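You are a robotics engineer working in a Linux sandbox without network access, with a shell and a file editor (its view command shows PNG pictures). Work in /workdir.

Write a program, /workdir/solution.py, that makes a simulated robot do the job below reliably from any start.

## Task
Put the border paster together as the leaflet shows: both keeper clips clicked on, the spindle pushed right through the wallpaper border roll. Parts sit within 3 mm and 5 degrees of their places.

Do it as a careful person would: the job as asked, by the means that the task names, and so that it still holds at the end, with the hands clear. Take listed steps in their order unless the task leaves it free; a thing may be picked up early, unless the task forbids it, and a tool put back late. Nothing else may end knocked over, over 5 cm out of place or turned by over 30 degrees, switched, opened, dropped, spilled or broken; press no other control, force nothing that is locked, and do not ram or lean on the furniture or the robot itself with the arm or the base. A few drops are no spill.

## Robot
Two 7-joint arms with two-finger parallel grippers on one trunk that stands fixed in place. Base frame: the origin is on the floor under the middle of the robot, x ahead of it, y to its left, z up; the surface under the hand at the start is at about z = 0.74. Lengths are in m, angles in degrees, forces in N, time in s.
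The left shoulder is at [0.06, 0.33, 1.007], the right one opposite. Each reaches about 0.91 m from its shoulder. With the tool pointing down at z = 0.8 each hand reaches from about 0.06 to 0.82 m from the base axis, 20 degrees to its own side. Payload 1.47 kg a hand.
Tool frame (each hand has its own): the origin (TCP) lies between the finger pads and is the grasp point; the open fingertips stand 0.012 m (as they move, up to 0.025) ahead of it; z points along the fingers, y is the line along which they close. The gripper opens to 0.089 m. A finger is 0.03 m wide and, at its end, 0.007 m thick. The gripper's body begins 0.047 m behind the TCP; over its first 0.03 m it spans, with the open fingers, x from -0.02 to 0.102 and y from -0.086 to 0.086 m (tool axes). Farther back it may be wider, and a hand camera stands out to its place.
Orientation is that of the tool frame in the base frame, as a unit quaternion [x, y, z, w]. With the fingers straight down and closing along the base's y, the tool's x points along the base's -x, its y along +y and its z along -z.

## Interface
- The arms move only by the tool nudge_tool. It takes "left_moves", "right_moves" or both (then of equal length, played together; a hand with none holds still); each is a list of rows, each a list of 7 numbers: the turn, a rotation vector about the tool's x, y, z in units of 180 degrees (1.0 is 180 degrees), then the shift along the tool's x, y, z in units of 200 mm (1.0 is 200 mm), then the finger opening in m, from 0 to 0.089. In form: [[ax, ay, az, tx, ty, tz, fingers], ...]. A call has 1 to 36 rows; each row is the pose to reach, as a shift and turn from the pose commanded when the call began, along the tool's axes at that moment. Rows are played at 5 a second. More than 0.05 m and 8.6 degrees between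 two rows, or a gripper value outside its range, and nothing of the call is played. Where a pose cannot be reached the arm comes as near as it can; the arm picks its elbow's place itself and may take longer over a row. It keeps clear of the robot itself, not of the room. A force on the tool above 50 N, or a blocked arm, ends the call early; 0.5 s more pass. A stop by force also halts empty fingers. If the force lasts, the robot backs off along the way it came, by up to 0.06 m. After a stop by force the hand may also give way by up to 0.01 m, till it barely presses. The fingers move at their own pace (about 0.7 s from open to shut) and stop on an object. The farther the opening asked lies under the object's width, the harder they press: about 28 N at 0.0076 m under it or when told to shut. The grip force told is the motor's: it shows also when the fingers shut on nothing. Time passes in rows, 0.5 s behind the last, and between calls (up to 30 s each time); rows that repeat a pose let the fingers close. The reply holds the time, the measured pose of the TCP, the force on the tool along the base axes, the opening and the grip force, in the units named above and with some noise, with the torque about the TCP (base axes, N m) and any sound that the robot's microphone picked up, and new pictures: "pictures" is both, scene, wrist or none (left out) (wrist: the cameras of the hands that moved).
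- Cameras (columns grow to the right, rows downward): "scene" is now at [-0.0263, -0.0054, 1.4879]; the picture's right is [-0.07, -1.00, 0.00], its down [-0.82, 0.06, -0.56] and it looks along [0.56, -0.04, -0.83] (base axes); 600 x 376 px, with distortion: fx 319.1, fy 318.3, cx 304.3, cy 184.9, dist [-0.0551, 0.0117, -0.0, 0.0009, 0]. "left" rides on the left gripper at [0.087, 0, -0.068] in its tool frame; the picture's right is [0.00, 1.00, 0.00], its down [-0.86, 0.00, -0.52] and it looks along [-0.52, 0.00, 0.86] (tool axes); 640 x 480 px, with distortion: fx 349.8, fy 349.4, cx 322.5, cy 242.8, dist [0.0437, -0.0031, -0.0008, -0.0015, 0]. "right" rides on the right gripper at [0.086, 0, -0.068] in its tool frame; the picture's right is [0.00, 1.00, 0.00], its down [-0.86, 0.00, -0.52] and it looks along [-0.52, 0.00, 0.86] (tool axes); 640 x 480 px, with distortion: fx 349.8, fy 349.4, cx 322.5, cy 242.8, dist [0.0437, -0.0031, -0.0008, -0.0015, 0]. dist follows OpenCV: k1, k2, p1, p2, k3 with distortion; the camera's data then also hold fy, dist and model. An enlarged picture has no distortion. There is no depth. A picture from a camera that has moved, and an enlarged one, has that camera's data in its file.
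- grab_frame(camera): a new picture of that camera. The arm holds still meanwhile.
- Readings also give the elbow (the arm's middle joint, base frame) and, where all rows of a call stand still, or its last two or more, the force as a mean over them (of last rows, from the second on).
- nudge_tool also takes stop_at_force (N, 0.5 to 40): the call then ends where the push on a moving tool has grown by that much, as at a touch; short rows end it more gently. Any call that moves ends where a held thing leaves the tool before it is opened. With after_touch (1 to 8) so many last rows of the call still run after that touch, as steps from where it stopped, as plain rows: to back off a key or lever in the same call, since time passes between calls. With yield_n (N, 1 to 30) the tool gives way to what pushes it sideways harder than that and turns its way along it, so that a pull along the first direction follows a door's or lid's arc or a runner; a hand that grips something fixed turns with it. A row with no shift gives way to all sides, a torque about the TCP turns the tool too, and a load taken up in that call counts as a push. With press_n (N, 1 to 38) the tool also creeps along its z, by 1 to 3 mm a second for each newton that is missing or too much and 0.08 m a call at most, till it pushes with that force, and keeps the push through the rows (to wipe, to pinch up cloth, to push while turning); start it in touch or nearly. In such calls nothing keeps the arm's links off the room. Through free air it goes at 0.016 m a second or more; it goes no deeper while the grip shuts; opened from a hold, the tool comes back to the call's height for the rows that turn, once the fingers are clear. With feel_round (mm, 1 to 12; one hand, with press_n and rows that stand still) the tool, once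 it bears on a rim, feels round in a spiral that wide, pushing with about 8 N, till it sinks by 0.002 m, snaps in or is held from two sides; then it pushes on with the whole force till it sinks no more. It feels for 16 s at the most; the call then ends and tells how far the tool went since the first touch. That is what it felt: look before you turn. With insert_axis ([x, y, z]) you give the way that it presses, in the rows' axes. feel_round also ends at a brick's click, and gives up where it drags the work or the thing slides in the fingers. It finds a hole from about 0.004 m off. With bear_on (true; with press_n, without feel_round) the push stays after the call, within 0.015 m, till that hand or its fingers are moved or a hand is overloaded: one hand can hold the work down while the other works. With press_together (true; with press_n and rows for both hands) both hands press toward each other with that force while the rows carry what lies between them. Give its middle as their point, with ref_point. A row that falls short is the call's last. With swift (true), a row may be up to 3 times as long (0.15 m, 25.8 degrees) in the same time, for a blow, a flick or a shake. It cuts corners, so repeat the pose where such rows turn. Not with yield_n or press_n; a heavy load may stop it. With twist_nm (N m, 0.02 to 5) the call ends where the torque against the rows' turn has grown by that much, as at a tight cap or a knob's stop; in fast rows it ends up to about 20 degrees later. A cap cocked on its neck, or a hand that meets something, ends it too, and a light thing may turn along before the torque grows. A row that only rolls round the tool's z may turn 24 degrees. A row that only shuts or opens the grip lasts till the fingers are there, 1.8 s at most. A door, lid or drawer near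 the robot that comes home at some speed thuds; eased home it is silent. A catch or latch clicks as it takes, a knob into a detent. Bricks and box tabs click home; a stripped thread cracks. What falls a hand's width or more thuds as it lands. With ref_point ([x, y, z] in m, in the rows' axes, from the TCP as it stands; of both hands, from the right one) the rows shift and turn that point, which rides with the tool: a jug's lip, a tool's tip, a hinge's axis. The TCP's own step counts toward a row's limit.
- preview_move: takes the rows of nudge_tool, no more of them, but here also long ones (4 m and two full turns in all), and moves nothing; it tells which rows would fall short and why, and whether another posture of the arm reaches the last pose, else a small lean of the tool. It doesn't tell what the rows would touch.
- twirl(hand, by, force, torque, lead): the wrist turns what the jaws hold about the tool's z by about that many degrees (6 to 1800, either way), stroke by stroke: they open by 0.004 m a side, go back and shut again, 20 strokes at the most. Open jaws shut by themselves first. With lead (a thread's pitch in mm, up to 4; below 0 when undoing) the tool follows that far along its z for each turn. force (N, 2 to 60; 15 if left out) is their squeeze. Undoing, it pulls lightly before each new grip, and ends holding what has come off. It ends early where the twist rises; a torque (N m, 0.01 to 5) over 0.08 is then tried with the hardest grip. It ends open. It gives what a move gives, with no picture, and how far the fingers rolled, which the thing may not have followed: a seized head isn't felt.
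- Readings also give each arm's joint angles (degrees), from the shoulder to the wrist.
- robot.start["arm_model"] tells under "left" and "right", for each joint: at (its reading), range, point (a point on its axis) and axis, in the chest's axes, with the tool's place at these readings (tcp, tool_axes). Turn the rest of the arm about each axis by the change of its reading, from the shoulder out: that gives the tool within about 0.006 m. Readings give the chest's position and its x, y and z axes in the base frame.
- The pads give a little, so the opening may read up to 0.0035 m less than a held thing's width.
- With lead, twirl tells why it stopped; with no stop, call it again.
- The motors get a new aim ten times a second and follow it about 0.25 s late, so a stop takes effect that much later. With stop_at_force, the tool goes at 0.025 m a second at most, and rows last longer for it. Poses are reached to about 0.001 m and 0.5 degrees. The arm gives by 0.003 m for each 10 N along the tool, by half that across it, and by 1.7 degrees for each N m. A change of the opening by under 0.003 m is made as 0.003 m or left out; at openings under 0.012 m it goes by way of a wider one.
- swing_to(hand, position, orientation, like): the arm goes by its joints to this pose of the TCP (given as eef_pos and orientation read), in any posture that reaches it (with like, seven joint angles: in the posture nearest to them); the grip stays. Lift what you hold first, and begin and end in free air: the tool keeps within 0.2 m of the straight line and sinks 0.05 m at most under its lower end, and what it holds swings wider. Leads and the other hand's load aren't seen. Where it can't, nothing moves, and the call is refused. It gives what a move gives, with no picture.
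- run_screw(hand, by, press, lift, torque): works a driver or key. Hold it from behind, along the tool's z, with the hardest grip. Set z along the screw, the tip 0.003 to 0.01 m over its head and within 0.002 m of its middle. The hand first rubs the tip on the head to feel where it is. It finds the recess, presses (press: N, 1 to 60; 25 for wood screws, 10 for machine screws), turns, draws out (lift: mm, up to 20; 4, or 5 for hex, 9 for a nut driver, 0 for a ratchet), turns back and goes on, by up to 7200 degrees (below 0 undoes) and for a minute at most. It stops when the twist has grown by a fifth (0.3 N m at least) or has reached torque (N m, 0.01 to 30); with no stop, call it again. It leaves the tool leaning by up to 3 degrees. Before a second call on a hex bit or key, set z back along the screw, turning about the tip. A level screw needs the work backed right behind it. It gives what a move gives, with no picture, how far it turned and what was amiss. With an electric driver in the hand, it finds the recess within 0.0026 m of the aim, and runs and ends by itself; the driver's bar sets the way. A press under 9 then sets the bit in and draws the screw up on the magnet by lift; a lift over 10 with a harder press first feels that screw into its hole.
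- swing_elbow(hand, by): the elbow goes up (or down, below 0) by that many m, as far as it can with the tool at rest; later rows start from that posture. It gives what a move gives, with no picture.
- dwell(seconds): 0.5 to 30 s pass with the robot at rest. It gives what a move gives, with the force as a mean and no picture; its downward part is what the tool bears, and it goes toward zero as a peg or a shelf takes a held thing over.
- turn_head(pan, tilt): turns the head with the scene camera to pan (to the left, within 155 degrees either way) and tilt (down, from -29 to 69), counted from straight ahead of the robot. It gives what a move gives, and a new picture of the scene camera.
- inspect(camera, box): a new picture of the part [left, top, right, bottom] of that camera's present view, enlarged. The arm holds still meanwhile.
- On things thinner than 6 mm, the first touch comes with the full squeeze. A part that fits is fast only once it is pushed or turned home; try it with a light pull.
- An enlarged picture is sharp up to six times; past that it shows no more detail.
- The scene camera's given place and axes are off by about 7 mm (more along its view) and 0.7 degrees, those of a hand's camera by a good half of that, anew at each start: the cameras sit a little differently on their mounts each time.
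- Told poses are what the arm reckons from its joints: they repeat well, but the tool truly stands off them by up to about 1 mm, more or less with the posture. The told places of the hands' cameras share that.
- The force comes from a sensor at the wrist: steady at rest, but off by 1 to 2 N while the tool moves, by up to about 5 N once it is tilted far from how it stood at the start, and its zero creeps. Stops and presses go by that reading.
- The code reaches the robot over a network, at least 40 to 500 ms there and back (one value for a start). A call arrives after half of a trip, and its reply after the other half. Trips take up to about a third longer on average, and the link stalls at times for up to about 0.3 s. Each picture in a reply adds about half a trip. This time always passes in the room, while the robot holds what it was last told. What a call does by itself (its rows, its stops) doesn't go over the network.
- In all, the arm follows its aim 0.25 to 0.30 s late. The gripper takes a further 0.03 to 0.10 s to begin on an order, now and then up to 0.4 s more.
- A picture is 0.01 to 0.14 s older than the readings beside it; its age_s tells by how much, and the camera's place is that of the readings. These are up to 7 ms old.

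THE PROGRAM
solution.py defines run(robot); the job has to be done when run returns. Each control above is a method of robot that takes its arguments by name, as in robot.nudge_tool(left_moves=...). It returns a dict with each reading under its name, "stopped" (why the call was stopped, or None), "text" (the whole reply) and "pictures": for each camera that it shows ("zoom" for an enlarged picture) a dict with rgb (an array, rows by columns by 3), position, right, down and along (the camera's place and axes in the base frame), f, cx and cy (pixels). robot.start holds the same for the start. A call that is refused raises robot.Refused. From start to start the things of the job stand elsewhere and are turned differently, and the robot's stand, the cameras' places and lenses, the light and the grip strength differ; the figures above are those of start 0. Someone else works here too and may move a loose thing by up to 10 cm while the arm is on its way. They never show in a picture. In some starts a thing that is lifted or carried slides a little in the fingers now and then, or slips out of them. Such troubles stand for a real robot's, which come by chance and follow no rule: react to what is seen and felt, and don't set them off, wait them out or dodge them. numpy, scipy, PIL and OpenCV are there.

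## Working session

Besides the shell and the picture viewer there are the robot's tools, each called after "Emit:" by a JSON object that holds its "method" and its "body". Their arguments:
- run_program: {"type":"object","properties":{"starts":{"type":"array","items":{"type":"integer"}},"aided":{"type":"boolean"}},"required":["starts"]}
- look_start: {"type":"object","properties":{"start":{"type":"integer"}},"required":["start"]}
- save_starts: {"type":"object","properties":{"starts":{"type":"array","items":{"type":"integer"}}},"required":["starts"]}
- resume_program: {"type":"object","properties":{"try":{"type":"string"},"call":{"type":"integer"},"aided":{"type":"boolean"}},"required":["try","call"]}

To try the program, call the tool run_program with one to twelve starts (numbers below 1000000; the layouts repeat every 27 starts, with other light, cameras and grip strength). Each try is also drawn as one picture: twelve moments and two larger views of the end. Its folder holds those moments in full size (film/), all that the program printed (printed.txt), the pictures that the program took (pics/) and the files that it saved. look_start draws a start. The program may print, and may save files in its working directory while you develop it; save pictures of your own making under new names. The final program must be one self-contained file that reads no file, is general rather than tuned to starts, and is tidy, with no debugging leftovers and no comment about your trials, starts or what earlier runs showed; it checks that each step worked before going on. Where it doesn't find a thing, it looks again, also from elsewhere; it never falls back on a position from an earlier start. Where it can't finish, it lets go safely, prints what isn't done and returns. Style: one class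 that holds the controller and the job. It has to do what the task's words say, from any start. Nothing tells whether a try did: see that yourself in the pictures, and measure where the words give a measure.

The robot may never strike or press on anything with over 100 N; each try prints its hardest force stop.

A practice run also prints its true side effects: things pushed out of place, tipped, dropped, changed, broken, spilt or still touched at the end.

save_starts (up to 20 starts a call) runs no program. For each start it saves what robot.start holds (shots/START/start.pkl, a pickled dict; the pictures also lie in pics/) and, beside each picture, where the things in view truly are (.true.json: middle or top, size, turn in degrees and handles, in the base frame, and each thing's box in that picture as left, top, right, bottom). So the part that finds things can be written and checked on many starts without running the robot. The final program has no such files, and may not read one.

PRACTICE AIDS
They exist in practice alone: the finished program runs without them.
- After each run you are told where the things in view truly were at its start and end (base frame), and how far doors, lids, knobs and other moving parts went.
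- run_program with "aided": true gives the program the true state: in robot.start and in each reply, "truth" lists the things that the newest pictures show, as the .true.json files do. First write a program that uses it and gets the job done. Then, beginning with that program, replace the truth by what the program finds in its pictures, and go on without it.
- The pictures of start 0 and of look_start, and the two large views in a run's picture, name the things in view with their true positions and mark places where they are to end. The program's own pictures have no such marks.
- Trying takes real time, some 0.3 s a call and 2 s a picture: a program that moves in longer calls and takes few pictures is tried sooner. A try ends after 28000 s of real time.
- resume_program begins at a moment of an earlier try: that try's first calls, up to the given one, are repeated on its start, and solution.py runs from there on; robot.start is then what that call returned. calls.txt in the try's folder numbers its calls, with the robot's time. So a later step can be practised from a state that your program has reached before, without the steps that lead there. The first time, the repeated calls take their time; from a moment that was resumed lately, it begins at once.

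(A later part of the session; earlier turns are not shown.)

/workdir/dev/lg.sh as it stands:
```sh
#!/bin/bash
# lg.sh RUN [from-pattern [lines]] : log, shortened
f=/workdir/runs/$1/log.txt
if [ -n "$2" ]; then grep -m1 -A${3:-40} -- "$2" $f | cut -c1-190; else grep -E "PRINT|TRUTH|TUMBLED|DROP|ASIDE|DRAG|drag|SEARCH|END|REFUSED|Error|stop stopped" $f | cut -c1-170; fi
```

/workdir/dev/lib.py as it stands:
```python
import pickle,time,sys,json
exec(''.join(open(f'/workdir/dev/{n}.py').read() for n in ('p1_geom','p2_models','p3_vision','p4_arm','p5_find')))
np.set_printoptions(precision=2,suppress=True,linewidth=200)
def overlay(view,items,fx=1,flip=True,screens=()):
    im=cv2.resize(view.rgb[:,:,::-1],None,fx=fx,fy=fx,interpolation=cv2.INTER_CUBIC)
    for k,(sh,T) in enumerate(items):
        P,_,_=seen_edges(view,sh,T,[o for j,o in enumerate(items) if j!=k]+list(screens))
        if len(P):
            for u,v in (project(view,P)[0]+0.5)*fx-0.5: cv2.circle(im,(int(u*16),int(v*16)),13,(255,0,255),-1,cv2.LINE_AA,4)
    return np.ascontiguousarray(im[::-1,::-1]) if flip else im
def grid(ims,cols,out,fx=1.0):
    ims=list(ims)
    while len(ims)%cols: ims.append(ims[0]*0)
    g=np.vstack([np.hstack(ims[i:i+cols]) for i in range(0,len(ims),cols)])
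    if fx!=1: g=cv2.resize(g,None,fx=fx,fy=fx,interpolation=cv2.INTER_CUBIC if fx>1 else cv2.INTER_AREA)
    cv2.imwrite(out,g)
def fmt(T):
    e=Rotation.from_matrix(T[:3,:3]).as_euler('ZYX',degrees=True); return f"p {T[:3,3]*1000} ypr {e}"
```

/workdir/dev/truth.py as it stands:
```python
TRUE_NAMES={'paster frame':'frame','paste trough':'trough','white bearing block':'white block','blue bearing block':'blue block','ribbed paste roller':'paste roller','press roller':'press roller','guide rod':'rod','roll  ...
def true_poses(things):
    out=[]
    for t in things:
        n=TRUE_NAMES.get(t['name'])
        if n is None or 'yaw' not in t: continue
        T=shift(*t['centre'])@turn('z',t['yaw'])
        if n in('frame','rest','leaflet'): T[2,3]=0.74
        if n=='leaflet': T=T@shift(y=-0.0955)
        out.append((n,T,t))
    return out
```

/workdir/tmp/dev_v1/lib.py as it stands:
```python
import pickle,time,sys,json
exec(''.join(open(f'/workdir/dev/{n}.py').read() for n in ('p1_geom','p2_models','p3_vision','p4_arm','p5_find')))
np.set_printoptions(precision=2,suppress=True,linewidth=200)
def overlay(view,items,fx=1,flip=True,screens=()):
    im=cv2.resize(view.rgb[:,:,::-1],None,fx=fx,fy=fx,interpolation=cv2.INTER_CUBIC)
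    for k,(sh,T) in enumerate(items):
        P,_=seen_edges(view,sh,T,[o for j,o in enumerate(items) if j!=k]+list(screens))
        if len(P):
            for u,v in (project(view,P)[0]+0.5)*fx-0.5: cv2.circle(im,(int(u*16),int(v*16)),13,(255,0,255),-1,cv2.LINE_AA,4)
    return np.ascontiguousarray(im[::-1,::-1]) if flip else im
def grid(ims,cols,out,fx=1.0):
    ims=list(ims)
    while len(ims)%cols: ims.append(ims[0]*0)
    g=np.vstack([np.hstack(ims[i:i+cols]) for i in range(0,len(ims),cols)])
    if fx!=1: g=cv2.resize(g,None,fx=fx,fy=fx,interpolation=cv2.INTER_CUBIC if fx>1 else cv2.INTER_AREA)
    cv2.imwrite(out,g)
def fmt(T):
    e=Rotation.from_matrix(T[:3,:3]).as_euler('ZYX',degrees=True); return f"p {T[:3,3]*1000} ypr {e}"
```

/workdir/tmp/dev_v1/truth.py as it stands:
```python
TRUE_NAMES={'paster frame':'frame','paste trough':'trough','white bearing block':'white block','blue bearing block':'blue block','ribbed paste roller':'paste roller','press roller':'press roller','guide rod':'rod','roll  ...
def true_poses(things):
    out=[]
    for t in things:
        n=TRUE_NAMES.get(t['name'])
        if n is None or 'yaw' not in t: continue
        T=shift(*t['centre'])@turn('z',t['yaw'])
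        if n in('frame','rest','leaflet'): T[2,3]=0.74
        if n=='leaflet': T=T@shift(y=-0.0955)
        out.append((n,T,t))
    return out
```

```bash
cd /workdir; dev/lg.sh 025_start162 "STEP white" 75
```

```text
[143] STEP white block 2 #59
[157]   took right cost 0.4 tilt 0 gaps 24/8 g 18.8 F 27.9 q [7, 31, 0, 110, 0, 40, -1]
[160]   at lift #68 held 0.95/246 slid [0.2, -0.7, 0.7]
[165]   #72 held 0.95/246 slid [0.3, -0.8, 0.4] off [0.4, -0.8, 80.2, -0.3, -0.0, -0.1] lag [-0.3, 0.0, -0.1]
[170]    #74 feel 6 stop short 58.3 [-0.4, 0.2, 0.2]
[180]    #75 ROUND ['ouch: [-0.0012, -0.0012, 0.0003]'] : it sank and bears again, or is held from two sid
[180]   #76 held 0.92/73 slid [0.3, -0.3, -0.3] off [0.1, -0.9, 1.5, 1.2, 0.7, -0.8] lag [0.0, 0.0, 0.0]
[184]   #80 fitted 0.96/142 [0.1, -0.3, 0.5, -0.1, -0.2, -1.1] true 
[184] STEP white block 1 #80
[205]   took right cost 0.9 tilt 0 gaps 24/8 g 18.8 F 28.1 q [6, 46, 0, 82, 0, 52, 158]
[207]   at lift #90 held 0.96/247 slid [0.8, -0.7, 0.1]
[212]   #94 held 0.97/246 slid [0.7, -0.6, 0.6] frame [-0.2, -0.8, -0.1, -0.1, 0.1, 0.0] off [-0.5, 1.1, 80.1, 0.7, 0.0, -0.1] lag [-0.6, -0.4, 0.3]
[220]    #96 feel 6 stop short 2.2 [-0.1, 0.2, 0.9]
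[220]   #97 held 0.94/50 slid [0.4, -0.4, 0.3] frame [0.4, 0.3, -1.7, 0.1, -0.1, 0.0] off [-0.4, 0.6, 2.7, 0.5, 0.2, -0.2] lag [0.1, 0.2, 0.1]
[227]   #100 held 0.95/246 slid [-0.3, 0.2, -0.3] frame [-0.1, -0.5, 1.7, -0.1, 0.1, -0.0] off [-0.3, -0.4, 69.3, -0.2, 0.2, -0.2] lag [-0.2, -0.4, 0.1]
[234]    #102 feel 6 stop short 2.1 [-0.3, 0.4, 1.3]
[234]   #103 held 0.88/47 slid [0.3, -0.3, 0.0] frame [-0.1, 0.3, -1.7, 0.1, -0.0, 0.0] off [-0.3, 0.6, 2.5, -0.3, 0.2, -0.2] lag [-0.6, 0.4, 0.1]
[241]   #106 held 0.95/246 slid [-0.3, 0.3, -0.0] frame [0.2, -0.2, 1.6, -0.1, 0.0, -0.1] off [-0.4, -0.6, 69.2, -0.2, 0.2, -0.2] lag [-0.2, -0.3, 0.1]
[249]    #108 feel 6 stop short 2.3 [-0.2, 0.5, 0.8]
[249]   #109 held 0.85/48 slid [0.2, -0.2, 0.2] frame [0.1, 0.0, -1.5, 0.1, -0.0, 0.0] off [0.1, 0.3, 2.5, -0.1, 0.2, -0.2] lag [-0.2, 0.0, -0.0]
[256]   #112 held 0.95/246 slid [-0.2, 0.2, -0.2] frame [0.0, -0.0, 1.5, -0.1, 0.0, -0.0] off [-0.1, -0.7, 69.1, -0.2, 0.1, -0.2] lag [0.0, -0.3, -0.3]
[263]    #114 feel 6 ran short 2.2 [-0.1, -0.8, 5.1]
[263]   #115 held 0.80/48 slid [0.4, -0.4, 0.1] frame [-0.1, 0.5, -1.7, 0.1, -0.1, 0.0] off [-0.4, 0.4, 2.8, -0.0, 0.2, -0.2] lag [0.4, 0.5, 2.2]
[270]   #118 held 0.95/246 slid [-0.4, 0.4, -0.1] frame [0.1, -0.2, 1.8, -0.1, 0.0, -0.0] off [-0.3, -0.1, 68.4, -0.2, 0.2, -0.2] lag [-0.1, 0.3, -0.4]
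[277]    #120 feel 6 stop short 2.5 [-0.3, 0.3, 1.1]
[277]   #121 held 0.83/50 slid [0.2, -0.2, 0.0] frame [-0.2, -0.1, -1.4, 0.0, 0.0, 0.0] off [0.2, 0.5, 2.5, -0.2, 0.1, -0.2] lag [-0.2, -0.8, -0.1]
[284]   #124 held 0.95/246 slid [-0.2, 0.2, -0.0] frame [-0.1, 0.1, 1.5, -0.1, 0.0, -0.1] off [0.1, -0.0, 69.3, -0.2, 0.1, -0.1] lag [-0.0, 0.3, 0.0]
[292]    #126 feel 6 stop short 2.3 [1.2, 0.3, 1.5]
[292]   #127 held 0.94/48 slid [0.4, -0.3, 0.3] frame [0.2, 0.2, -1.8, 0.1, -0.1, 0.0] off [-0.4, 0.3, 2.7, 0.2, 0.1, -0.1] lag [-0.0, 1.0, 0.1]
[298]   #130 held 0.95/246 slid [-0.3, 0.3, -0.3] frame [-0.1, -0.5, 1.8, -0.1, 0.1, -0.1] off [-0.0, 0.1, 69.2, -0.0, 0.1, -0.1] lag [-0.0, 0.0, 0.2]
[302]    #132 feel 6 stop short 60.3 [-0.1, 0.4, 0.4]
[316]    #133 ROUND [' first touch: [0.0, 0.0005, 0.0]'] : it sank and bears again, or is held from two sid
[316]   #134 held 0.87/50 slid [0.3, -0.3, 0.6] frame [0.3, 0.1, -1.8, 0.1, -0.1, 0.1] off [-0.1, 0.4, 2.6, 0.6, -0.4, -0.6] lag [0.0, 0.0, 0.0]
[323]   #137 held 0.96/248 slid [-0.3, 0.1, -0.6] frame [0.2, -0.1, 1.8, -0.1, 0.0, -0.0] off [-0.5, 0.2, 69.0, -0.2, 0.2, -0.0] lag [-0.2, 0.5, -0.1]
[331]    #139 feel 6 stop short 2.5 [0.2, -0.9, 0.7]
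[331]   #140 held 0.88/48 slid [0.3, -0.3, 0.2] frame [-0.0, 0.1, -1.7, 0.1, -0.1, 0.0] off [-0.4, 0.5, 2.9, 0.4, 0.2, -0.1] lag [0.7, 0.2, 0.0]
[338]   #143 held 0.96/248 slid [-0.3, 0.3, -0.2] frame [-0.3, -0.0, 1.9, -0.1, 0.1, -0.0] off [-0.7, 0.1, 68.8, -0.2, 0.2, -0.0] lag [-0.7, 0.6, -0.0]
[338] PRINT Setback: the white block 1 does not go into its place.
[349]    #147 feel 4 stop short 3.4 [-0.1, 0.6, 0.9]
[352] SEARCH frame #150
[356] STEP white block 1 #153
[370]    #159 CLOSED at 6.4 for 18.7..18.7 0.1 [-0.2, 0.6, 0.3]
[373] PRINT Setback: the fingers missed the white block 1.
[373] SEARCH frame #161
[377] SEARCH white block 1 #164
[390]   #171 TUMBLED white block [0.648, -0.257, 0.751] yaw 132 tilt 1 slope -0.01 0.72/1133 true [] 7s
[390] STEP white block 1 #171
[413]   took right cost 0.4 tilt 0 gaps 24/8 g 18.8 F 27.6 q [7, 38, 0, 98, 0, 45, 145]
[416]   at lift #179 held 0.97/248 slid [0.6, -0.8, 0.0]
[421]   #183 held 0.99/248 slid [0.5, -0.7, 0.4] off [-0.6, 0.8, 80.6, 0.6, -0.1, 0.1] lag [-0.4, 0.3, 0.6]
[429]   #186 held 0.80/50 slid [0.4, -0.5, 0.3] frame [0.0, 0.3, -2.0, 0.1, -0.1, 0.0] off [-0.4, 0.8, 2.7, 0.3, 0.1, -0.1] lag [-0.4, 0.6, 1.8]
[436]   #189 held 0.98/248 slid [-0.3, 0.4, -0.2] frame [0.0, -0.3, 2.0, -0.1, 0.1, -0.0] off [-0.6, -0.3, 68.9, 0.2, -0.0, -0.0] lag [-0.5, -0.1, 0.3]
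[443]   #192 held 0.84/48 slid [0.3, -0.4, 0.2] frame [0.0, 0.1, -2.1, 0.1, -0.1, 0.0] off [-0.3, 0.8, 2.7, 0.3, 0.1, -0.0] lag [-0.3, 0.4, 1.7]
[450]   #195 held 0.98/248 slid [-0.3, 0.3, -0.2] frame [-0.1, -0.3, 2.0, -0.1, 0.1, -0.0] off [0.1, 0.0, 68.6, 0.1, -0.0, 0.0] lag [0.1, 0.2, -0.2]
[458]    #197 feel 6 stop short 2.1 [0.1, 0.7, 0.8]
[458]   #198 held 0.92/48 slid [0.1, -0.2, -0.1] frame [0.0, 0.3, -1.9, 0.1, -0.1, 0.0] off [0.4, 0.3, 2.7, -0.1, 0.0, -0.0] lag [-0.4, 0.4, -0.1]
[464]   #201 held 0.98/248 slid [-0.1, 0.2, 0.1] frame [-0.0, -0.1, 2.0, -0.1, 0.1, -0.0] off [-0.3, 0.1, 68.8, 0.1, -0.1, 0.0] lag [-0.2, 0.2, 0.1]
[472]    #203 feel 6 stop short 2.2 [0.5, 0.6, 0.6]
[472]   #204 held 0.81/57 slid [0.3, -0.3, 0.2] frame [-0.0, 0.2, -2.0, 0.1, -0.1, 0.0] off [-0.4, 0.2, 2.9, 0.2, 0.1, 0.0] lag [0.0, 0.3, 0.1]
[479]   #207 held 0.98/248 slid [-0.3, 0.3, -0.2] frame [0.0, -0.4, 2.1, -0.2, 0.1, -0.0] off [-0.3, -0.2, 68.9, 0.2, -0.0, 0.0] lag [-0.0, -0.1, 0.3]
[486]    #209 feel 6 stop short 1.9 [-0.2, 0.8, 0.7]
[486]   #210 held 0.79/51 slid [0.3, -0.4, 0.3] frame [0.0, 0.1, -2.1, 0.1, -0.1, -0.0] off [-0.4, 0.8, 2.8, 0.3, 0.0, 0.0] lag [-0.3, -0.4, -0.1]
[493]   #213 held 0.98/248 slid [-0.3, 0.4, -0.3] frame [-0.1, 0.2, 1.9, -0.1, 0.1, -0.0] off [-0.1, -0.3, 68.2, -0.3, 0.1, 0.1] lag [-0.1, 0.4, -0.6]
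[501]    #215 feel 6 stop short 2.3 [1.1, 0.8, 1.2]
[501]   #216 held 0.85/48 slid [0.3, -0.4, 0.4] off [-0.4, 0.2, 0.6, 0.7, 0.0, 0.0] lag [-0.3, 1.0, 0.1]
[505]   #220 fitted 0.89/137 [-0.4, 0.2, 0.7, 0.3, -0.2, 0.1] true 
[505] STEP paste roller #220
[523]   took right cost 1.2 tilt 12 gaps 24/8 g 43.6 F 27.6 q [58, 13, 0, 139, -25, 22, -18]
[525]   at lift #229 held 0.84/235 slid [-0.1, -0.9, 0.1]
[532]   #234 held 0.83/235 slid [0.0, -0.9, 0.2] frame [-0.9, -0.5, 0.1, 0.1, 0.0, 0.0] off [1.2, 0.5, 85.1, -0.1, -0.2, -0.1] lag [0.3, -0.3, -0.5]
[537]   #236 held 0.84/235 slid [-0.0, -0.1, -0.1] off [-0.4, 0.1, 25.5, -0.1, -0.0, -0.0] lag [-0.3, 0.1, -0.4]
[542]   #239 held 0.86/226 slid [0.0, 0.0, 0.0] off [-0.6, 0.7, -0.0, -0.0, 0.0, -0.0] lag [-0.8, 0.7, 1.5]
[547]   #243 fitted 0.90/275 [-0.4, 0.6, -0.6, 0.0, -0.3, -0.1] true 
[547] STEP blue block 2 #243
[567]   took right cost 1.0 tilt 0 gaps 24/8 g 18.8 F 28.2 q [-5, -3, 0, 157, 0, 26, 35]
[570]   at lift #252 held 0.96/286 slid [-0.2, -0.1, 0.7]
```

```bash
cd /workdir; cat dev/rv.py; python3 dev/rv.py 025_start162 94 97 216 76
```

```text
# helpers to reload a run's views
exec(open('/workdir/dev/lib.py').read())
import glob
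from PIL import Image
exec(open('/workdir/dev/truth.py').read())
K=make_kinds()
def load_run(run):
    d=glob.glob(f'/workdir/runs/{run:03d}_*')[0] if isinstance(run,int) else '/workdir/runs/'+run
    V=pickle.load(open(d+'/views.pkl','rb'))
    pics=[p for p in sorted(glob.glob(d+'/pics/*.png')) if not p.split('/')[-1].startswith('000') and 'scene' not in p]
    out={}
    for v,p in zip(V,pics):
        v['path']=p; out[v['n']]=v
    return out
def view_of(v):
    j=json.load(open(v['path'][:-4]+'.json')); j['rgb']=np.array(Image.open(v['path']).convert('RGB'))
    view=make_view(j,v['pose'],v['doubt'],v['tint'] if 'tint' in v else table_tint(dict(rgb=np.array(Image.open(v['path'].rsplit('/',1)[0]+'/000_'+v['hand']+'.png').convert('RGB'))))); view.tool=v['tool']
    view.screens=[(finger_model(v['g']),v['tool']),(link_model(v['g']),v['tool'])]
    return view
def things_of(v,key='after'):
    d=v.get(key) or v['before']
    return {n:SimpleNamespace(name=n,kind=K[k],pose=p,lost=l,place=pl or None) for n,(k,p,l,pl) in d.items()}
def draw(v,key='after',fx=1.0,flip=False):
    return overlay(view_of(v),[(t.kind.shape,t.pose) for t in things_of(v,key).values() if not t.lost and t.name!='leaflet'],fx,flip)
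if __name__=='__main__' and len(sys.argv)>2 and sys.argv[0].endswith('/rv.py'):
    V=load_run(int(sys.argv[1]) if sys.argv[1].isdigit() else sys.argv[1]); ims=[]
    for a in sys.argv[2:]:
        raw=a.endswith('r'); v=V[int(a.rstrip('r'))]
        im=view_of(v).rgb[:,:,::-1].copy() if raw else draw(v)
        cv2.putText(im,a,(5,20),0,0.6,(0,255,255),2); ims.append(im)
    grid(ims,min(2,len(ims)) if len(ims)<=4 else 3,'/workdir/tmp/v.png',1.0 if len(ims)<=4 else 0.8)
```

View /workdir/tmp/v.png

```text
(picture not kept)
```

```bash
cd /workdir; cat dev/p5_find.py
```

```text
# ---------------------------------------------------------------- finding things

FACES = (turn("x", 0), turn("y", 90), turn("x", 90), turn("x", 180))


def ramp(values, zero, one):
    return np.clip((values - zero) / (one - zero), 0, 1)


def tones_of(rgb):
    """Each pixel's lightness, redness and blueness. A camera's colour cast only adds a constant to them."""
    logs = np.log(cv2.GaussianBlur(rgb, (0, 0), 0.7).astype(np.float32) + 6)
    return np.dstack([logs[..., 1], logs[..., 0] - logs[..., 1], logs[..., 2] - logs[..., 1]])


def table_tint(picture):
    """The redness and blueness of the brown table, the warmest large area in a picture."""
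    tones = tones_of(np.ascontiguousarray(picture["rgb"])).reshape(-1, 3)
    tints = tones[tones[:, 0] > np.median(tones[:, 0]) - 0.8, 1:]
    warmth = tints[:, 0] - tints[:, 1]
    tint = np.median(tints[warmth >= np.percentile(warmth, 80)], axis=0)
    for _ in range(5):
        misses = np.abs(tints - tint).max(axis=1)
        tint = np.median(tints[misses < misses.min() + 0.08], axis=0)
    return tint


def colour_map(view, colour):
    """How surely each pixel has a colour. Hues and lightness are taken relative to the table's."""
    if "colours" not in view.layers:
        tones = tones_of(view.rgb)
        brown = np.abs(tones[..., 1:] - view.tint).max(axis=2) < 0.09
        table = np.median(tones[brown], axis=0) if brown.mean() > 0.03 else (np.median(tones[..., 0]), *view.tint)
        light, red, blue = np.moveaxis(tones - np.float32(table), 2, 0)
        cool, lime = (blue - red) / 2, -(red + blue)
        grey = ramp(cool, 0.08, 0.16) * ramp(np.abs(lime), 0.24, 0.14) * ramp(blue, 0.52, 0.42)
        warm, orange = ramp(blue, -0.1, -0.25), ramp(red + 0.25 * blue, -0.1, -0.04)
        sheen = ramp(light, 0.3, 0.45) * np.maximum(ramp(np.abs(lime), 0.12, 0.06) * ramp(cool, 0.15, 0.08),
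                                                    ramp(tones[..., :2].sum(axis=2), 5.45, 5.52) * ramp(blue, 0.0, -0.08))
        view.layers["colours"] = {
            "green": ramp(lime, 0.1, 0.22) * ramp(red, -0.25, -0.35) * ramp(blue, -0.25, -0.15),
            "blue": ramp(blue, 0.42, 0.52),
            "red": ramp(red, 0.15, 0.3) * ramp(blue + 0.5 * red, -0.2, -0.05),
            "orange": np.maximum(warm * orange, sheen),
            "yellow": warm * ramp(lime, 0.2, 0.35) * (1 - orange),
            "wood": ramp(lime + 0.75 * cool, 0.05, 0.09) * ramp(lime, 0.4, 0.3) * ramp(cool, 0.16, 0.1),
            "grey": grey,
            "whiteness": np.clip(light + blue + cool, -0.2, 1),
            "pale": grey * ramp(light, -0.4, -0.1),
            "dark": grey * ramp(light, 0.7, 0.4),
            "printed": np.maximum(ramp(np.hypot(red, blue), 0.09, 0.17), ramp(light, 0.5, 0.7))}
    return view.layers["colours"][colour]


def outlines(view, shape, pose):
    """The model's convex pieces as polygons of pixels; what lies behind the camera is cut off."""
    corners, polygons = apply(pose, shape.corners), []
    depths = (corners - view.pose[:3, 3]) @ view.pose[:3, 2] - 15 * MM
    cuts = np.cumsum([len(solid) for solid in shape.solids])[:-1]
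    if depths.min() > 0:
        return np.split(project(view, corners)[0], cuts)
    for solid, depth in zip(np.split(corners, cuts), np.split(depths, cuts)):
        front, back = np.nonzero((depth[:, None] > 0) & (depth <= 0))
        cut = solid[front] + (solid[back] - solid[front]) * (depth[front] / (depth[front] - depth[back]))[:, None]
        if depth.max() > 0:
            polygons.append(project(view, np.vstack([solid[depth > 0], cut]))[0])
    return polygons


def painted(polygons, size, corner=(0, 0), scale=1.0):
    mask = np.zeros(size, np.uint8)
    for polygon in polygons:
        cv2.fillConvexPoly(mask, cv2.convexHull(((polygon - corner) * scale * 8).astype(np.int32)), 1, shift=3)
    return mask


def grown(mask, by):
    return cv2.dilate(mask, cv2.getStructuringElement(cv2.MORPH_ELLIPSE, (2 * int(by) + 1,) * 2))


def without_riders(view, shape, pose, size, corner=(0, 0), scale=1.0):
    """A mask that leaves out what is fitted to a thing."""
    polygons = [polygon for rider, place in shape.riders for polygon in outlines(view, rider, pose @ place)]
    return 1 - grown(painted(polygons, size, corner, scale), 1)


def mark_unexplained(views, things):
    """Notes in each view the pixels that neither the fingers nor the known things account for."""
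    for view in views:
        view.free = view.valid.copy()
        for shape, pose in view.screens:
            view.free &= grown(painted(outlines(view, shape, pose), view.free.shape), view.doubt) == 0
        for thing in things:
            margin = 1 + view.doubt // 5 + 10 * (thing.name == "leaflet")
            covered = grown(painted(outlines(view, thing.kind.shape, thing.pose), view.free.shape), margin) > 0
            view.free &= ~(covered & (colour_map(view, thing.kind.colour) > 0.3))


def screens_of(things):
    return [(thing.kind.shape, thing.pose) for thing in things]


def points_shown(view, shape, pose, things):
    """Points all over a thing, and which of them lie in the picture with nothing before them."""
    points = apply(pose, shape.skin[::len(shape.skin) // 300 + 1])
    shown = in_picture(view, points)
    for other, other_pose in screens_of(things) + view.screens:
        if shown.any():
            shown[shown] = ~hidden(view.pose[:3, 3], points[shown], other, other_pose)
    return points, shown


def share_shown(view, shape, pose, things):
    return points_shown(view, shape, pose, things)[1].mean()


def colour_share(views, kind, pose, things):
    """How much of what should show of a thing has its colour."""
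    colours = []
    for view in views:
        points, shown = points_shown(view, kind.shape, pose, things)
        columns, rows = project(view, points[shown])[0].round().astype(int).T
        colours += list(colour_map(view, kind.colour)[rows, columns])
    return np.mean(colours) if colours else 0.0


def likeness(view, kind, pose):
    """How well the thing's colour fills its outline with bare table round it, and how much of it is judged."""
    inside = painted(outlines(view, kind.shape, pose), view.free.shape)
    width = np.clip(5 * MM * view.lens[0, 0] / project(view, pose[:3, 3])[1][0], 3, 12)
    bare = without_riders(view, kind.shape, pose, view.free.shape) > 0
    band, inside = bare & (grown(inside, width) > grown(inside, 1)) & (view.free | ~view.valid), bare & (inside > 0)
    if (inside & view.free).sum() < 30 or band.sum() < 30:
        return 0.0, 0.0
    colour = colour_map(view, kind.colour)
    around = np.maximum(0.6 * colour_map(view, "printed"), np.maximum(colour, colour_map(view, "grey")))
    judged = view.free[inside].mean() * in_picture(view, apply(pose, kind.shape.skin[::10])).mean()
    return colour[inside & view.free].mean() - around[band].mean(), judged


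def laid(kind, face, floor):
    """The pose over the base's origin in which a thing lies on one of its faces."""
    return raised(face, floor - apply(face, kind.shape.corners)[:, 2].min())


def resting(kind, table):
    """The ways a thing is found lying at first."""
    return [shift(z=table + height) for height in kind.axle_heights] or [laid(kind, FACES[0], table)]


def is_tumbled(thing):
    return not thing.kind.round and thing.pose[2, 2] < 0.7


def bedded(kind, pose, table, things):
    """The pose in which a round part lies on the table and on what is under it, once it has rolled off any brink."""
    profile = kind.shape.lathes[0].profile
    xs = np.linspace(profile[0, 0], profile[-1, 0], 100)
    radii = np.interp(xs, *profile.T)
    radii *= np.where(radii < STEEL_RADIUS * MM, STEEL_GIRTH, 1)
    axes, points = at(turn("z", heading(pose[:, 0])), pose[:3, 3] * [1, 1, 0]), np.zeros((0, 3))
    for thing in things:
        skin = apply(inverse(axes) @ thing.pose, thing.kind.shape.skin)
        stands_firm = not thing.kind.round and thing.name != "leaflet"
        under = stands_firm | (skin[:, 2] < pose[2, 3] + skin[:, 0] * pose[2, 0])
        points = np.vstack([points, skin[under & (np.abs(skin[:, 1]) < radii.max())]])
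    slopes, beds = np.linspace(-0.8, 0.8, 321), []
    for play in np.array(list(itertools.product((0, -5, 5), (0, -1.5, 1.5, -3, 3), (0,)))) * MM:
        x, y, z = (points + play).T
        index, heights = np.searchsorted(xs[:-1], x), table + radii
        under = (np.abs(x) < xs[-2]) & (np.abs(y) < 0.5 * radii[index])
        np.maximum.at(heights, index[under], z[under] + np.sqrt(radii[index[under]] ** 2 - y[under] ** 2))
        middles = (heights - np.outer(slopes, xs)).max(axis=1)
        beds.append((middles.min(), slopes[middles.argmin()]))
    height, slope = beds[0] if beds[0][0] < min(beds)[0] + 2 * MM else min(beds)
    return raised(axes, height) @ turn("y", -np.arctan(slope) / DEG)


def seen_alike(view, kind, pose, goal):
    """A round part's goal pose, slid level so that the picture shows it where it shows the other pose."""
    axis = np.outer(np.linspace(*kind.shape.bounds[0, :, 0], 21), [1, 0, 0])
    anchor = np.average(axis, axis=0, weights=in_picture(view, apply(pose, axis)) + 1e-6)
    point = apply(goal, anchor)
    return shift(*(on_level(view, project(view, apply(pose, anchor))[0], point[2])[0] - point)) @ goal


def settle(views, kind, pose, table, things, reach=5 * MM, thorough=True):
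    """Fits a loose thing to pictures. One that nearly lies on the table or on another thing is taken to do so."""
    def fit_from(start, is_borne):
        tilt, height = (0.05 * DEG * doubt, 0.25 * MM * doubt) if is_borne else (2.5 * DEG, 5 * MM)
        nudges = [(0, 0, 0, x, y, 0) for x, y in ((4, 0), (0, 4), (10, 0), (17, 0), (24, 0))
                  if thorough and x * MM < kind.shape.radius / 2 + 2 * MM]
        return best_fit(views, kind.shape, start, [tilt, tilt, 8 * DEG, 8 * MM, 8 * MM, height], reach,
                        screens_of(things), nudges, at(turn("z", heading(start[:, 0])), start[:3, 3]))

    doubt = views[0].doubt
    if not kind.round:
        axis = np.argmax(np.abs(pose[2, :3]))
        up = pose[:3, axis] * np.sign(pose[2, axis])
        level = at(twist(np.r_[np.cross(up, [0, 0, 1]), 0, 0, 0]) @ pose, pose[:3, 3])
        sink = apply(level, kind.shape.corners)[:, 2].min() - table
        return fit_from(raised(level, -sink), True) if up[2] > 0.998 and abs(sink) < 5 * MM else fit_from(pose, False)
    if not thorough:
        return fit_from(pose, False)
    # One picture hardly tells a slim part's height, so each way in which it could be borne is tried.
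    lies = [at(turn("z", heading(pose[:, 0])), [*pose[:2, 3], table + axle]) for axle in kind.axle_heights]
    starts, fits = [(pose, lie) for lie in [bedded(kind, pose, table, things), *lies]], []
    for seen, lie in starts:
        start = seen_alike(views[0], kind, seen, lie)
        if len(fits) < 5 and all(gap_between(start, fit.pose) > 3 * MM for _, fit in fits):
            fit = fit_from(start, True)
            bed = bedded(kind, fit.pose, table, things)
            is_borne = abs((bed - fit.pose)[2, 3]) + 0.06 * abs((bed - fit.pose)[2, 0]) < 3 * MM
            if is_borne and fit.share > 0.85:
                return fit
            fits.append((fit.share + 0.25 * is_borne, fit))
            starts.append((fit.pose, bed))
    free = fit_from(pose, False)
    return max(fits + [(free.share - 0.05, free)], key=lambda found: found[0])[1]


def lacks_knob(views, kind, pose):
    """The spindle's shaft looks alike both ways round, so its dark knob has to show at the right end."""
    shares = []
    for view in views if kind.knob else ():
        inside = painted(outlines(view, kind.knob, pose), view.free.shape) > 0
        if (inside & view.free).sum() > 30 + 0.6 * inside.sum():
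            shares.append(colour_map(view, "dark")[inside & view.free].mean())
    return max(shares, default=1) < 0.4


def merit(views, kind, fit, least_judged=0.3):
    """How well the pictures bear out a fit; below zero they do not."""
    contrasts, judged = np.array([likeness(view, kind, fit.pose) for view in views]).T
    if fit.count < 40 or judged.max() < least_judged or lacks_knob(views, kind, fit.pose):
        return -1.0
    contrast = np.average(contrasts, weights=judged)
    worth = min(contrast - 0.2, fit.share - 0.35, (contrast + fit.share) / 2 - 0.55) + 0.05 * fit.share
    return worth + 0.05 * min(judged.sum() - judged.max(), 1)


def can_lie(view, kind, pose, table, things):
    """Whether a thing seen so could lie so: borne by something, and not inside anything."""
    points = apply(pose, kind.shape.skin[::len(kind.shape.skin) // 600 + 1])
    depths = [depth_in(thing.kind.shape, apply(inverse(thing.pose), points)) for thing in things
              if np.linalg.norm((thing.pose - pose)[:3, 3]) < kind.shape.radius + thing.kind.shape.radius]
    foot, slack = points[:, 2].min() - table, (3 + 0.7 * view.doubt) * MM
    return (foot > -slack and all(np.sum(depth > 3 * MM) < 3 for depth in depths)
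            and (foot < slack or any(depth.max() > -4 * MM for depth in depths)))


def best_shift(view, kind, pose, evidence, scale, window):
    """Slides the thing's outline over a window of the picture. Returns the best score and the pose there."""
    polygons = outlines(view, kind.shape, pose)
    if not polygons:
        return -1.0, pose
    corners = np.vstack(polygons)
    corner = np.floor(np.maximum(corners.min(axis=0), -150) * scale) - 5
    size = (np.minimum(corners.max(axis=0), 790) * scale - corner + 6).astype(int)
    if size.min() < 1:
        return -1.0, pose
    inside = painted(polygons, size[::-1], corner / scale, scale)
    bare = without_riders(view, kind.shape, pose, size[::-1], corner / scale, scale)
    band, inside = bare * (grown(inside, 3) - inside), bare * inside
    template = inside / max(inside.sum(), 1) - band / max(band.sum(), 1)
    margin = int(window * scale) + 1
    crop = cv2.warpAffine(evidence, np.c_[np.eye(2), margin - corner], tuple(size + 2 * margin), flags=cv2.INTER_NEAREST)
    _, score, _, spot = cv2.minMaxLoc(cv2.matchTemplate(crop, template.astype(np.float32), cv2.TM_CCORR))
    pixel = project(view, pose[:3, 3])[0] + (np.array(spot) - margin) / scale
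    return score, at(pose, on_level(view, pixel, pose[2, 3])[0])


def guesses(view, kind, table):
    """Yields poses at which a thing's outline covers its colour in a picture, the likeliest first."""
    colour = colour_map(view, kind.colour)
    solid = cv2.erode(((colour > 0.5) & view.free).astype(np.uint8), np.ones((3, 3)))
    large = kind.shape.radius > 0.11
    cell = (320 if large else 160) // (1 + (view.pose[2, 3] > table + 0.6))
    step = 10 if kind.shape.radius > 0.06 else 20
    found = []
    for top, left in itertools.product(range(0, 480, cell), range(0, 640, cell)):
        rows, columns = np.nonzero(solid[top:top + cell, left:left + cell])
        if len(rows) < 20:
            continue
        pixel = np.array([left + columns.mean(), top + rows.mean()])
        spot = on_level(view, pixel, table)[0]
        if spot[0] > 1.15 or abs(spot[1]) > 0.75:
            continue
        scale = min(1.0, np.linalg.norm(spot - view.pose[:3, 3]) / view.lens[0, 0] / ((4 if large else 2) * MM))
        evidence = cv2.resize((colour - 0.5) * view.free, None, fx=scale, fy=scale, interpolation=cv2.INTER_AREA)
        for lie in resting(kind, table):
            spot = on_level(view, pixel, lie[2, 3])[0]
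            for yaw in range(0, 360 // len(kind.twins), step):
                score, pose = best_shift(view, kind, at(turn("z", yaw) @ lie, spot), evidence, scale, 0.65 * cell)
                found.append((score, pose, evidence, scale))
    tried = []
    for score, pose, evidence, scale in sorted(found, key=lambda guess: -guess[0]):
        if score < 0.2 or len(tried) >= (10 if kind.round else 5):
            break
        if all(np.linalg.norm((pose - other)[:3, 3]) > 0.015 or gap_between(at(pose, other[:3, 3]), other) > 0.05
               for other in tried):
            tried.append(pose)
            for spread in (step / 2, step / 4):
                score, pose = max((best_shift(view, kind, at(turn("z", yaw) @ pose, pose[:3, 3]), evidence, scale, 25)
                                   for yaw in (-spread, 0, spread)), key=lambda guess: guess[0])
            if score > 0.25:
                yield from [pose] + [pose @ shift(x=-0.012) @ turn("z", 180)] * bool(kind.knob)


def find(view, views, kind, table, things):
    """Searches a picture for an upright thing, and checks each guess by all the pictures. Returns the best fit or None."""
    best = None
    for pose in guesses(view, kind, table):
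        fit = settle([view], kind, pose, table, things, (12 if kind.shape.radius > 0.11 else 5) * MM, False)
        if merit([view], kind, fit, 0.45) < -0.1 or in_picture(view, apply(fit.pose, kind.shape.skin[::10])).mean() < 0.8:
            continue
        witnesses = [other for other in views if other is view or share_shown(other, kind.shape, fit.pose, things) > 0.4]
        fit = settle(witnesses, kind, fit.pose, table, things, 4 * MM)
        fit.merit, fit.view = merit(witnesses, kind, fit, 0.55), view
        if fit.merit > (best.merit if best else 0) and can_lie(view, kind, fit.pose, table, things):
            best = fit
    return best


def votes_for(views, kind):
    """A function that tells for points how many of the pictures show the thing's colour there."""
    maps = [cv2.GaussianBlur(np.float32(np.where(view.free, 1.4 * colour_map(view, kind.colour) - 0.4, -0.1 * view.valid)),
                             (0, 0), 1.5) for view in views]

    def votes(points):
        total = 0
        for view, evidence in zip(views, maps):
            columns, rows = np.clip(project(view, points.reshape(-1, 3))[0], 0, np.array(evidence.shape[::-1]) - 1).astype(int).T
            total = total + evidence[rows, columns]
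        return total.reshape(points.shape[:-1])

    return votes


def tumbled_guesses(views, kind, table):
    """Poses at which a thing fills its colour in several pictures: at any slant, and flat on each of its faces."""
    def scores(spins, spots):
        points = np.einsum("nij,pj->npi", spins.as_matrix(), np.vstack([core, shell])) + spots[:, None]
        found, sunk = votes(points), np.maximum(0, table - points[:, :len(core), 2].min(axis=1))
        return found[:, :len(core)].mean(axis=1) - 0.4 * found[:, len(core):].mean(axis=1) - 40 * sunk

    def climb(spins, spots, freedom, count):
        """The best throws climb on by ever smaller random steps. Returns their (score, pose), the best first."""
        best = np.argsort(-scores(spins, spots))[:count]
        for size in 0.87 ** np.arange(22):
            steps = size * freedom * random.normal(size=(30 * count, 6)) * (np.arange(30 * count) % 30 > 0)[:, None]
            spins = Rotation.from_rotvec(steps[:, :3] * 0.25) * spins[np.repeat(best, 30)]
            spots = spots[np.repeat(best, 30)] + steps[:, 3:] * 8 * MM
            found = scores(spins, spots)
            best = found.reshape(count, 30).argmax(axis=1) + 30 * np.arange(count)
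        return [(found[index], twist(np.r_[spins[index].as_rotvec(), spots[index]])) for index in best[np.argsort(-found[best])]]

    random, votes, seeds = np.random.default_rng(0), votes_for(views, kind), []
    core = random.choice(kind.shape.skin, 70)
    shell = core[:40] + unit(core[:40] / kind.shape.bounds[0, 1] ** 2) * 10 * MM
    for view in views:
        pixels = np.argwhere(cv2.erode(np.uint8((colour_map(view, kind.colour) > 0.5) & view.free), np.ones((3, 3))))[:, ::-1]
        seeds += [on_level(view, random.choice(pixels, 400), table + z) for z in np.arange(0.004, 0.13, 0.005) if len(pixels)]
    seeds = np.vstack(seeds + [np.zeros((0, 3))])
    seeds = seeds[(votes(seeds) > 1.4) & (np.linalg.norm(seeds[:, :2] - [0.5, 0], axis=1) < 0.7)]
    if len(seeds) < 5:
        return []
    spins, slanted, guesses = Rotation.random(20000, random), [], []
    for _, pose in climb(spins, random.choice(seeds, len(spins)) - spins.apply(random.choice(core, len(spins))), np.ones(6), 40):
        if len(slanted) < 3 and all(np.linalg.norm((pose - other)[:3, 3]) > 0.02 for other in slanted):
            slanted.append(pose)
            # An outline hardly tells which face is up.
            spins = Rotation.from_matrix(pose[:3, :3]) * Rotation.create_group("C2" if kind.round else "O")
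            found = scores(spins, np.tile(pose[:3, 3], (len(spins), 1)))
            guesses += [twist(np.r_[spin, pose[:3, 3]]) for spin in spins.as_rotvec()[found > 0.75 * found.max()]]
    for face, floor in itertools.product(FACES[:2 if kind.round else 4], (table, table + FLOOR_Z * MM)):
        spins = Rotation.from_rotvec(np.outer(random.uniform(-np.pi, np.pi, 3000), [0, 0, 1])) * Rotation.from_matrix(face[:3, :3])
        spots = (random.choice(seeds, len(spins)) - spins.apply(random.choice(core, len(spins)))) * [1, 1, 0]
        flat = climb(spins, spots + laid(kind, face, floor)[:3, 3], np.array([0, 0, 1, 1, 1, 0]), 6)
        guesses += [at(turn("z", yaw) @ pose, pose[:3, 3]) for score, pose in flat if score > 0 for yaw in (0, 180)]
    return guesses


def find_tumbled(views, kind, table, things):
    """Searches pictures from several sides for a thing that may lie any way, on anything. Returns a fit or None."""
    def fit_from(pose, nudges):
        witnesses = sorted(views, key=lambda view: -share_shown(view, kind.shape, at(np.eye(4), pose[:3, 3]), things))[:4]
        fit = best_fit(witnesses, kind.shape, pose, [8 * DEG] * 3 + [5 * MM] * 3, 4 * MM, screens_of(things), nudges)
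        fit.view, fit.support = witnesses[0], fit.count * (fit.share - 0.33)
        fit.colour = colour_share(witnesses, kind, fit.pose, things)
        return fit

    starts, nudges = [], np.diag([10, 10, 10, 3, 3, 3])
    for pose in tumbled_guesses(views, kind, table):
        if all(gap_between(pose @ twin, start) > 0.02 for start in starts for twin in kind.twins):
            starts.append(pose)
    roughs = sorted((fit_from(pose, ()) for pose in starts), key=lambda fit: -fit.support)
    flips = (FACES[0], shift(x=-0.012) @ turn("z", 180) if kind.knob else FACES[3])
    fits = [fit_from(fit.pose @ flip, nudges) for fit in roughs[:3] for flip in flips]
    fits = [fit for fit in fits if fit.share > 0.55 and fit.colour > 0.55 and not lacks_knob(views, kind, fit.pose)
            and can_lie(fit.view, kind, fit.pose, table, things)]
    return max(fits, key=lambda fit: fit.support, default=None)


def find_leaflet(views, frame):
    """The leaflet's pose or None. It faces the robot from behind the frame, its white foot on the brown table."""
    cell, best = 4 * MM, (0.22, None)
    foot = np.zeros((16, 114), np.uint8)
    foot[4:, 4:-4] = 1
    rim = foot - cv2.erode(foot, np.ones((7, 7)))
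    template = np.float32(rim / rim.sum() - (1 - foot) / (1 - foot).sum())
    ahead, aside = np.mgrid[:110, :240] * cell
    pictures = [np.dstack([colour_map(view, "whiteness") * view.free, view.free]).astype(np.float32) for view in views]
    for yaw in np.arange(-116, -63, 1.5):
        axes = shift(*frame[:3, 3]) @ turn("z", yaw) @ shift(-0.48, 0.06)
        points = apply(axes, np.dstack([aside, ahead, 0 * ahead]).reshape(-1, 3))
        plan = sum(cv2.remap(picture, np.float32(project(view, points)[0]).reshape(110, 240, 2), None, cv2.INTER_LINEAR)
                   for view, picture in zip(views, pictures))
        _, score, _, spot = cv2.minMaxLoc(cv2.matchTemplate(plan[..., 0] / (plan[..., 1] + 0.01), template, cv2.TM_CCORR))
        if score > best[0]:
            best = score, axes @ shift((spot[0] + 56.5) * cell, (spot[1] + 3.5) * cell)
    return best[1]


def fit_held(view, kind, grip, things):
    """Fits a held thing. The pads leave it free only to slide and to swing in their plane."""
    pose = view.tool @ grip
    axes = view.tool @ shift(z=0.01)
    spread = [0.3 * DEG, 4 * DEG, 0.3 * DEG, 4 * MM, 0.3 * MM, 2 * MM]
    nudges = [(0, swing, 0, x, 0, z) for swing, x, z in ((0, 4, 0), (0, 0, 4), (6, 0, 0), (0, 8, 0), (12, 0, 0), (0, 14, 0), (0, 20, 0))]
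    return best_fit([view], kind.shape, pose, spread, 3 * MM, screens_of(things), nudges, axes)
```

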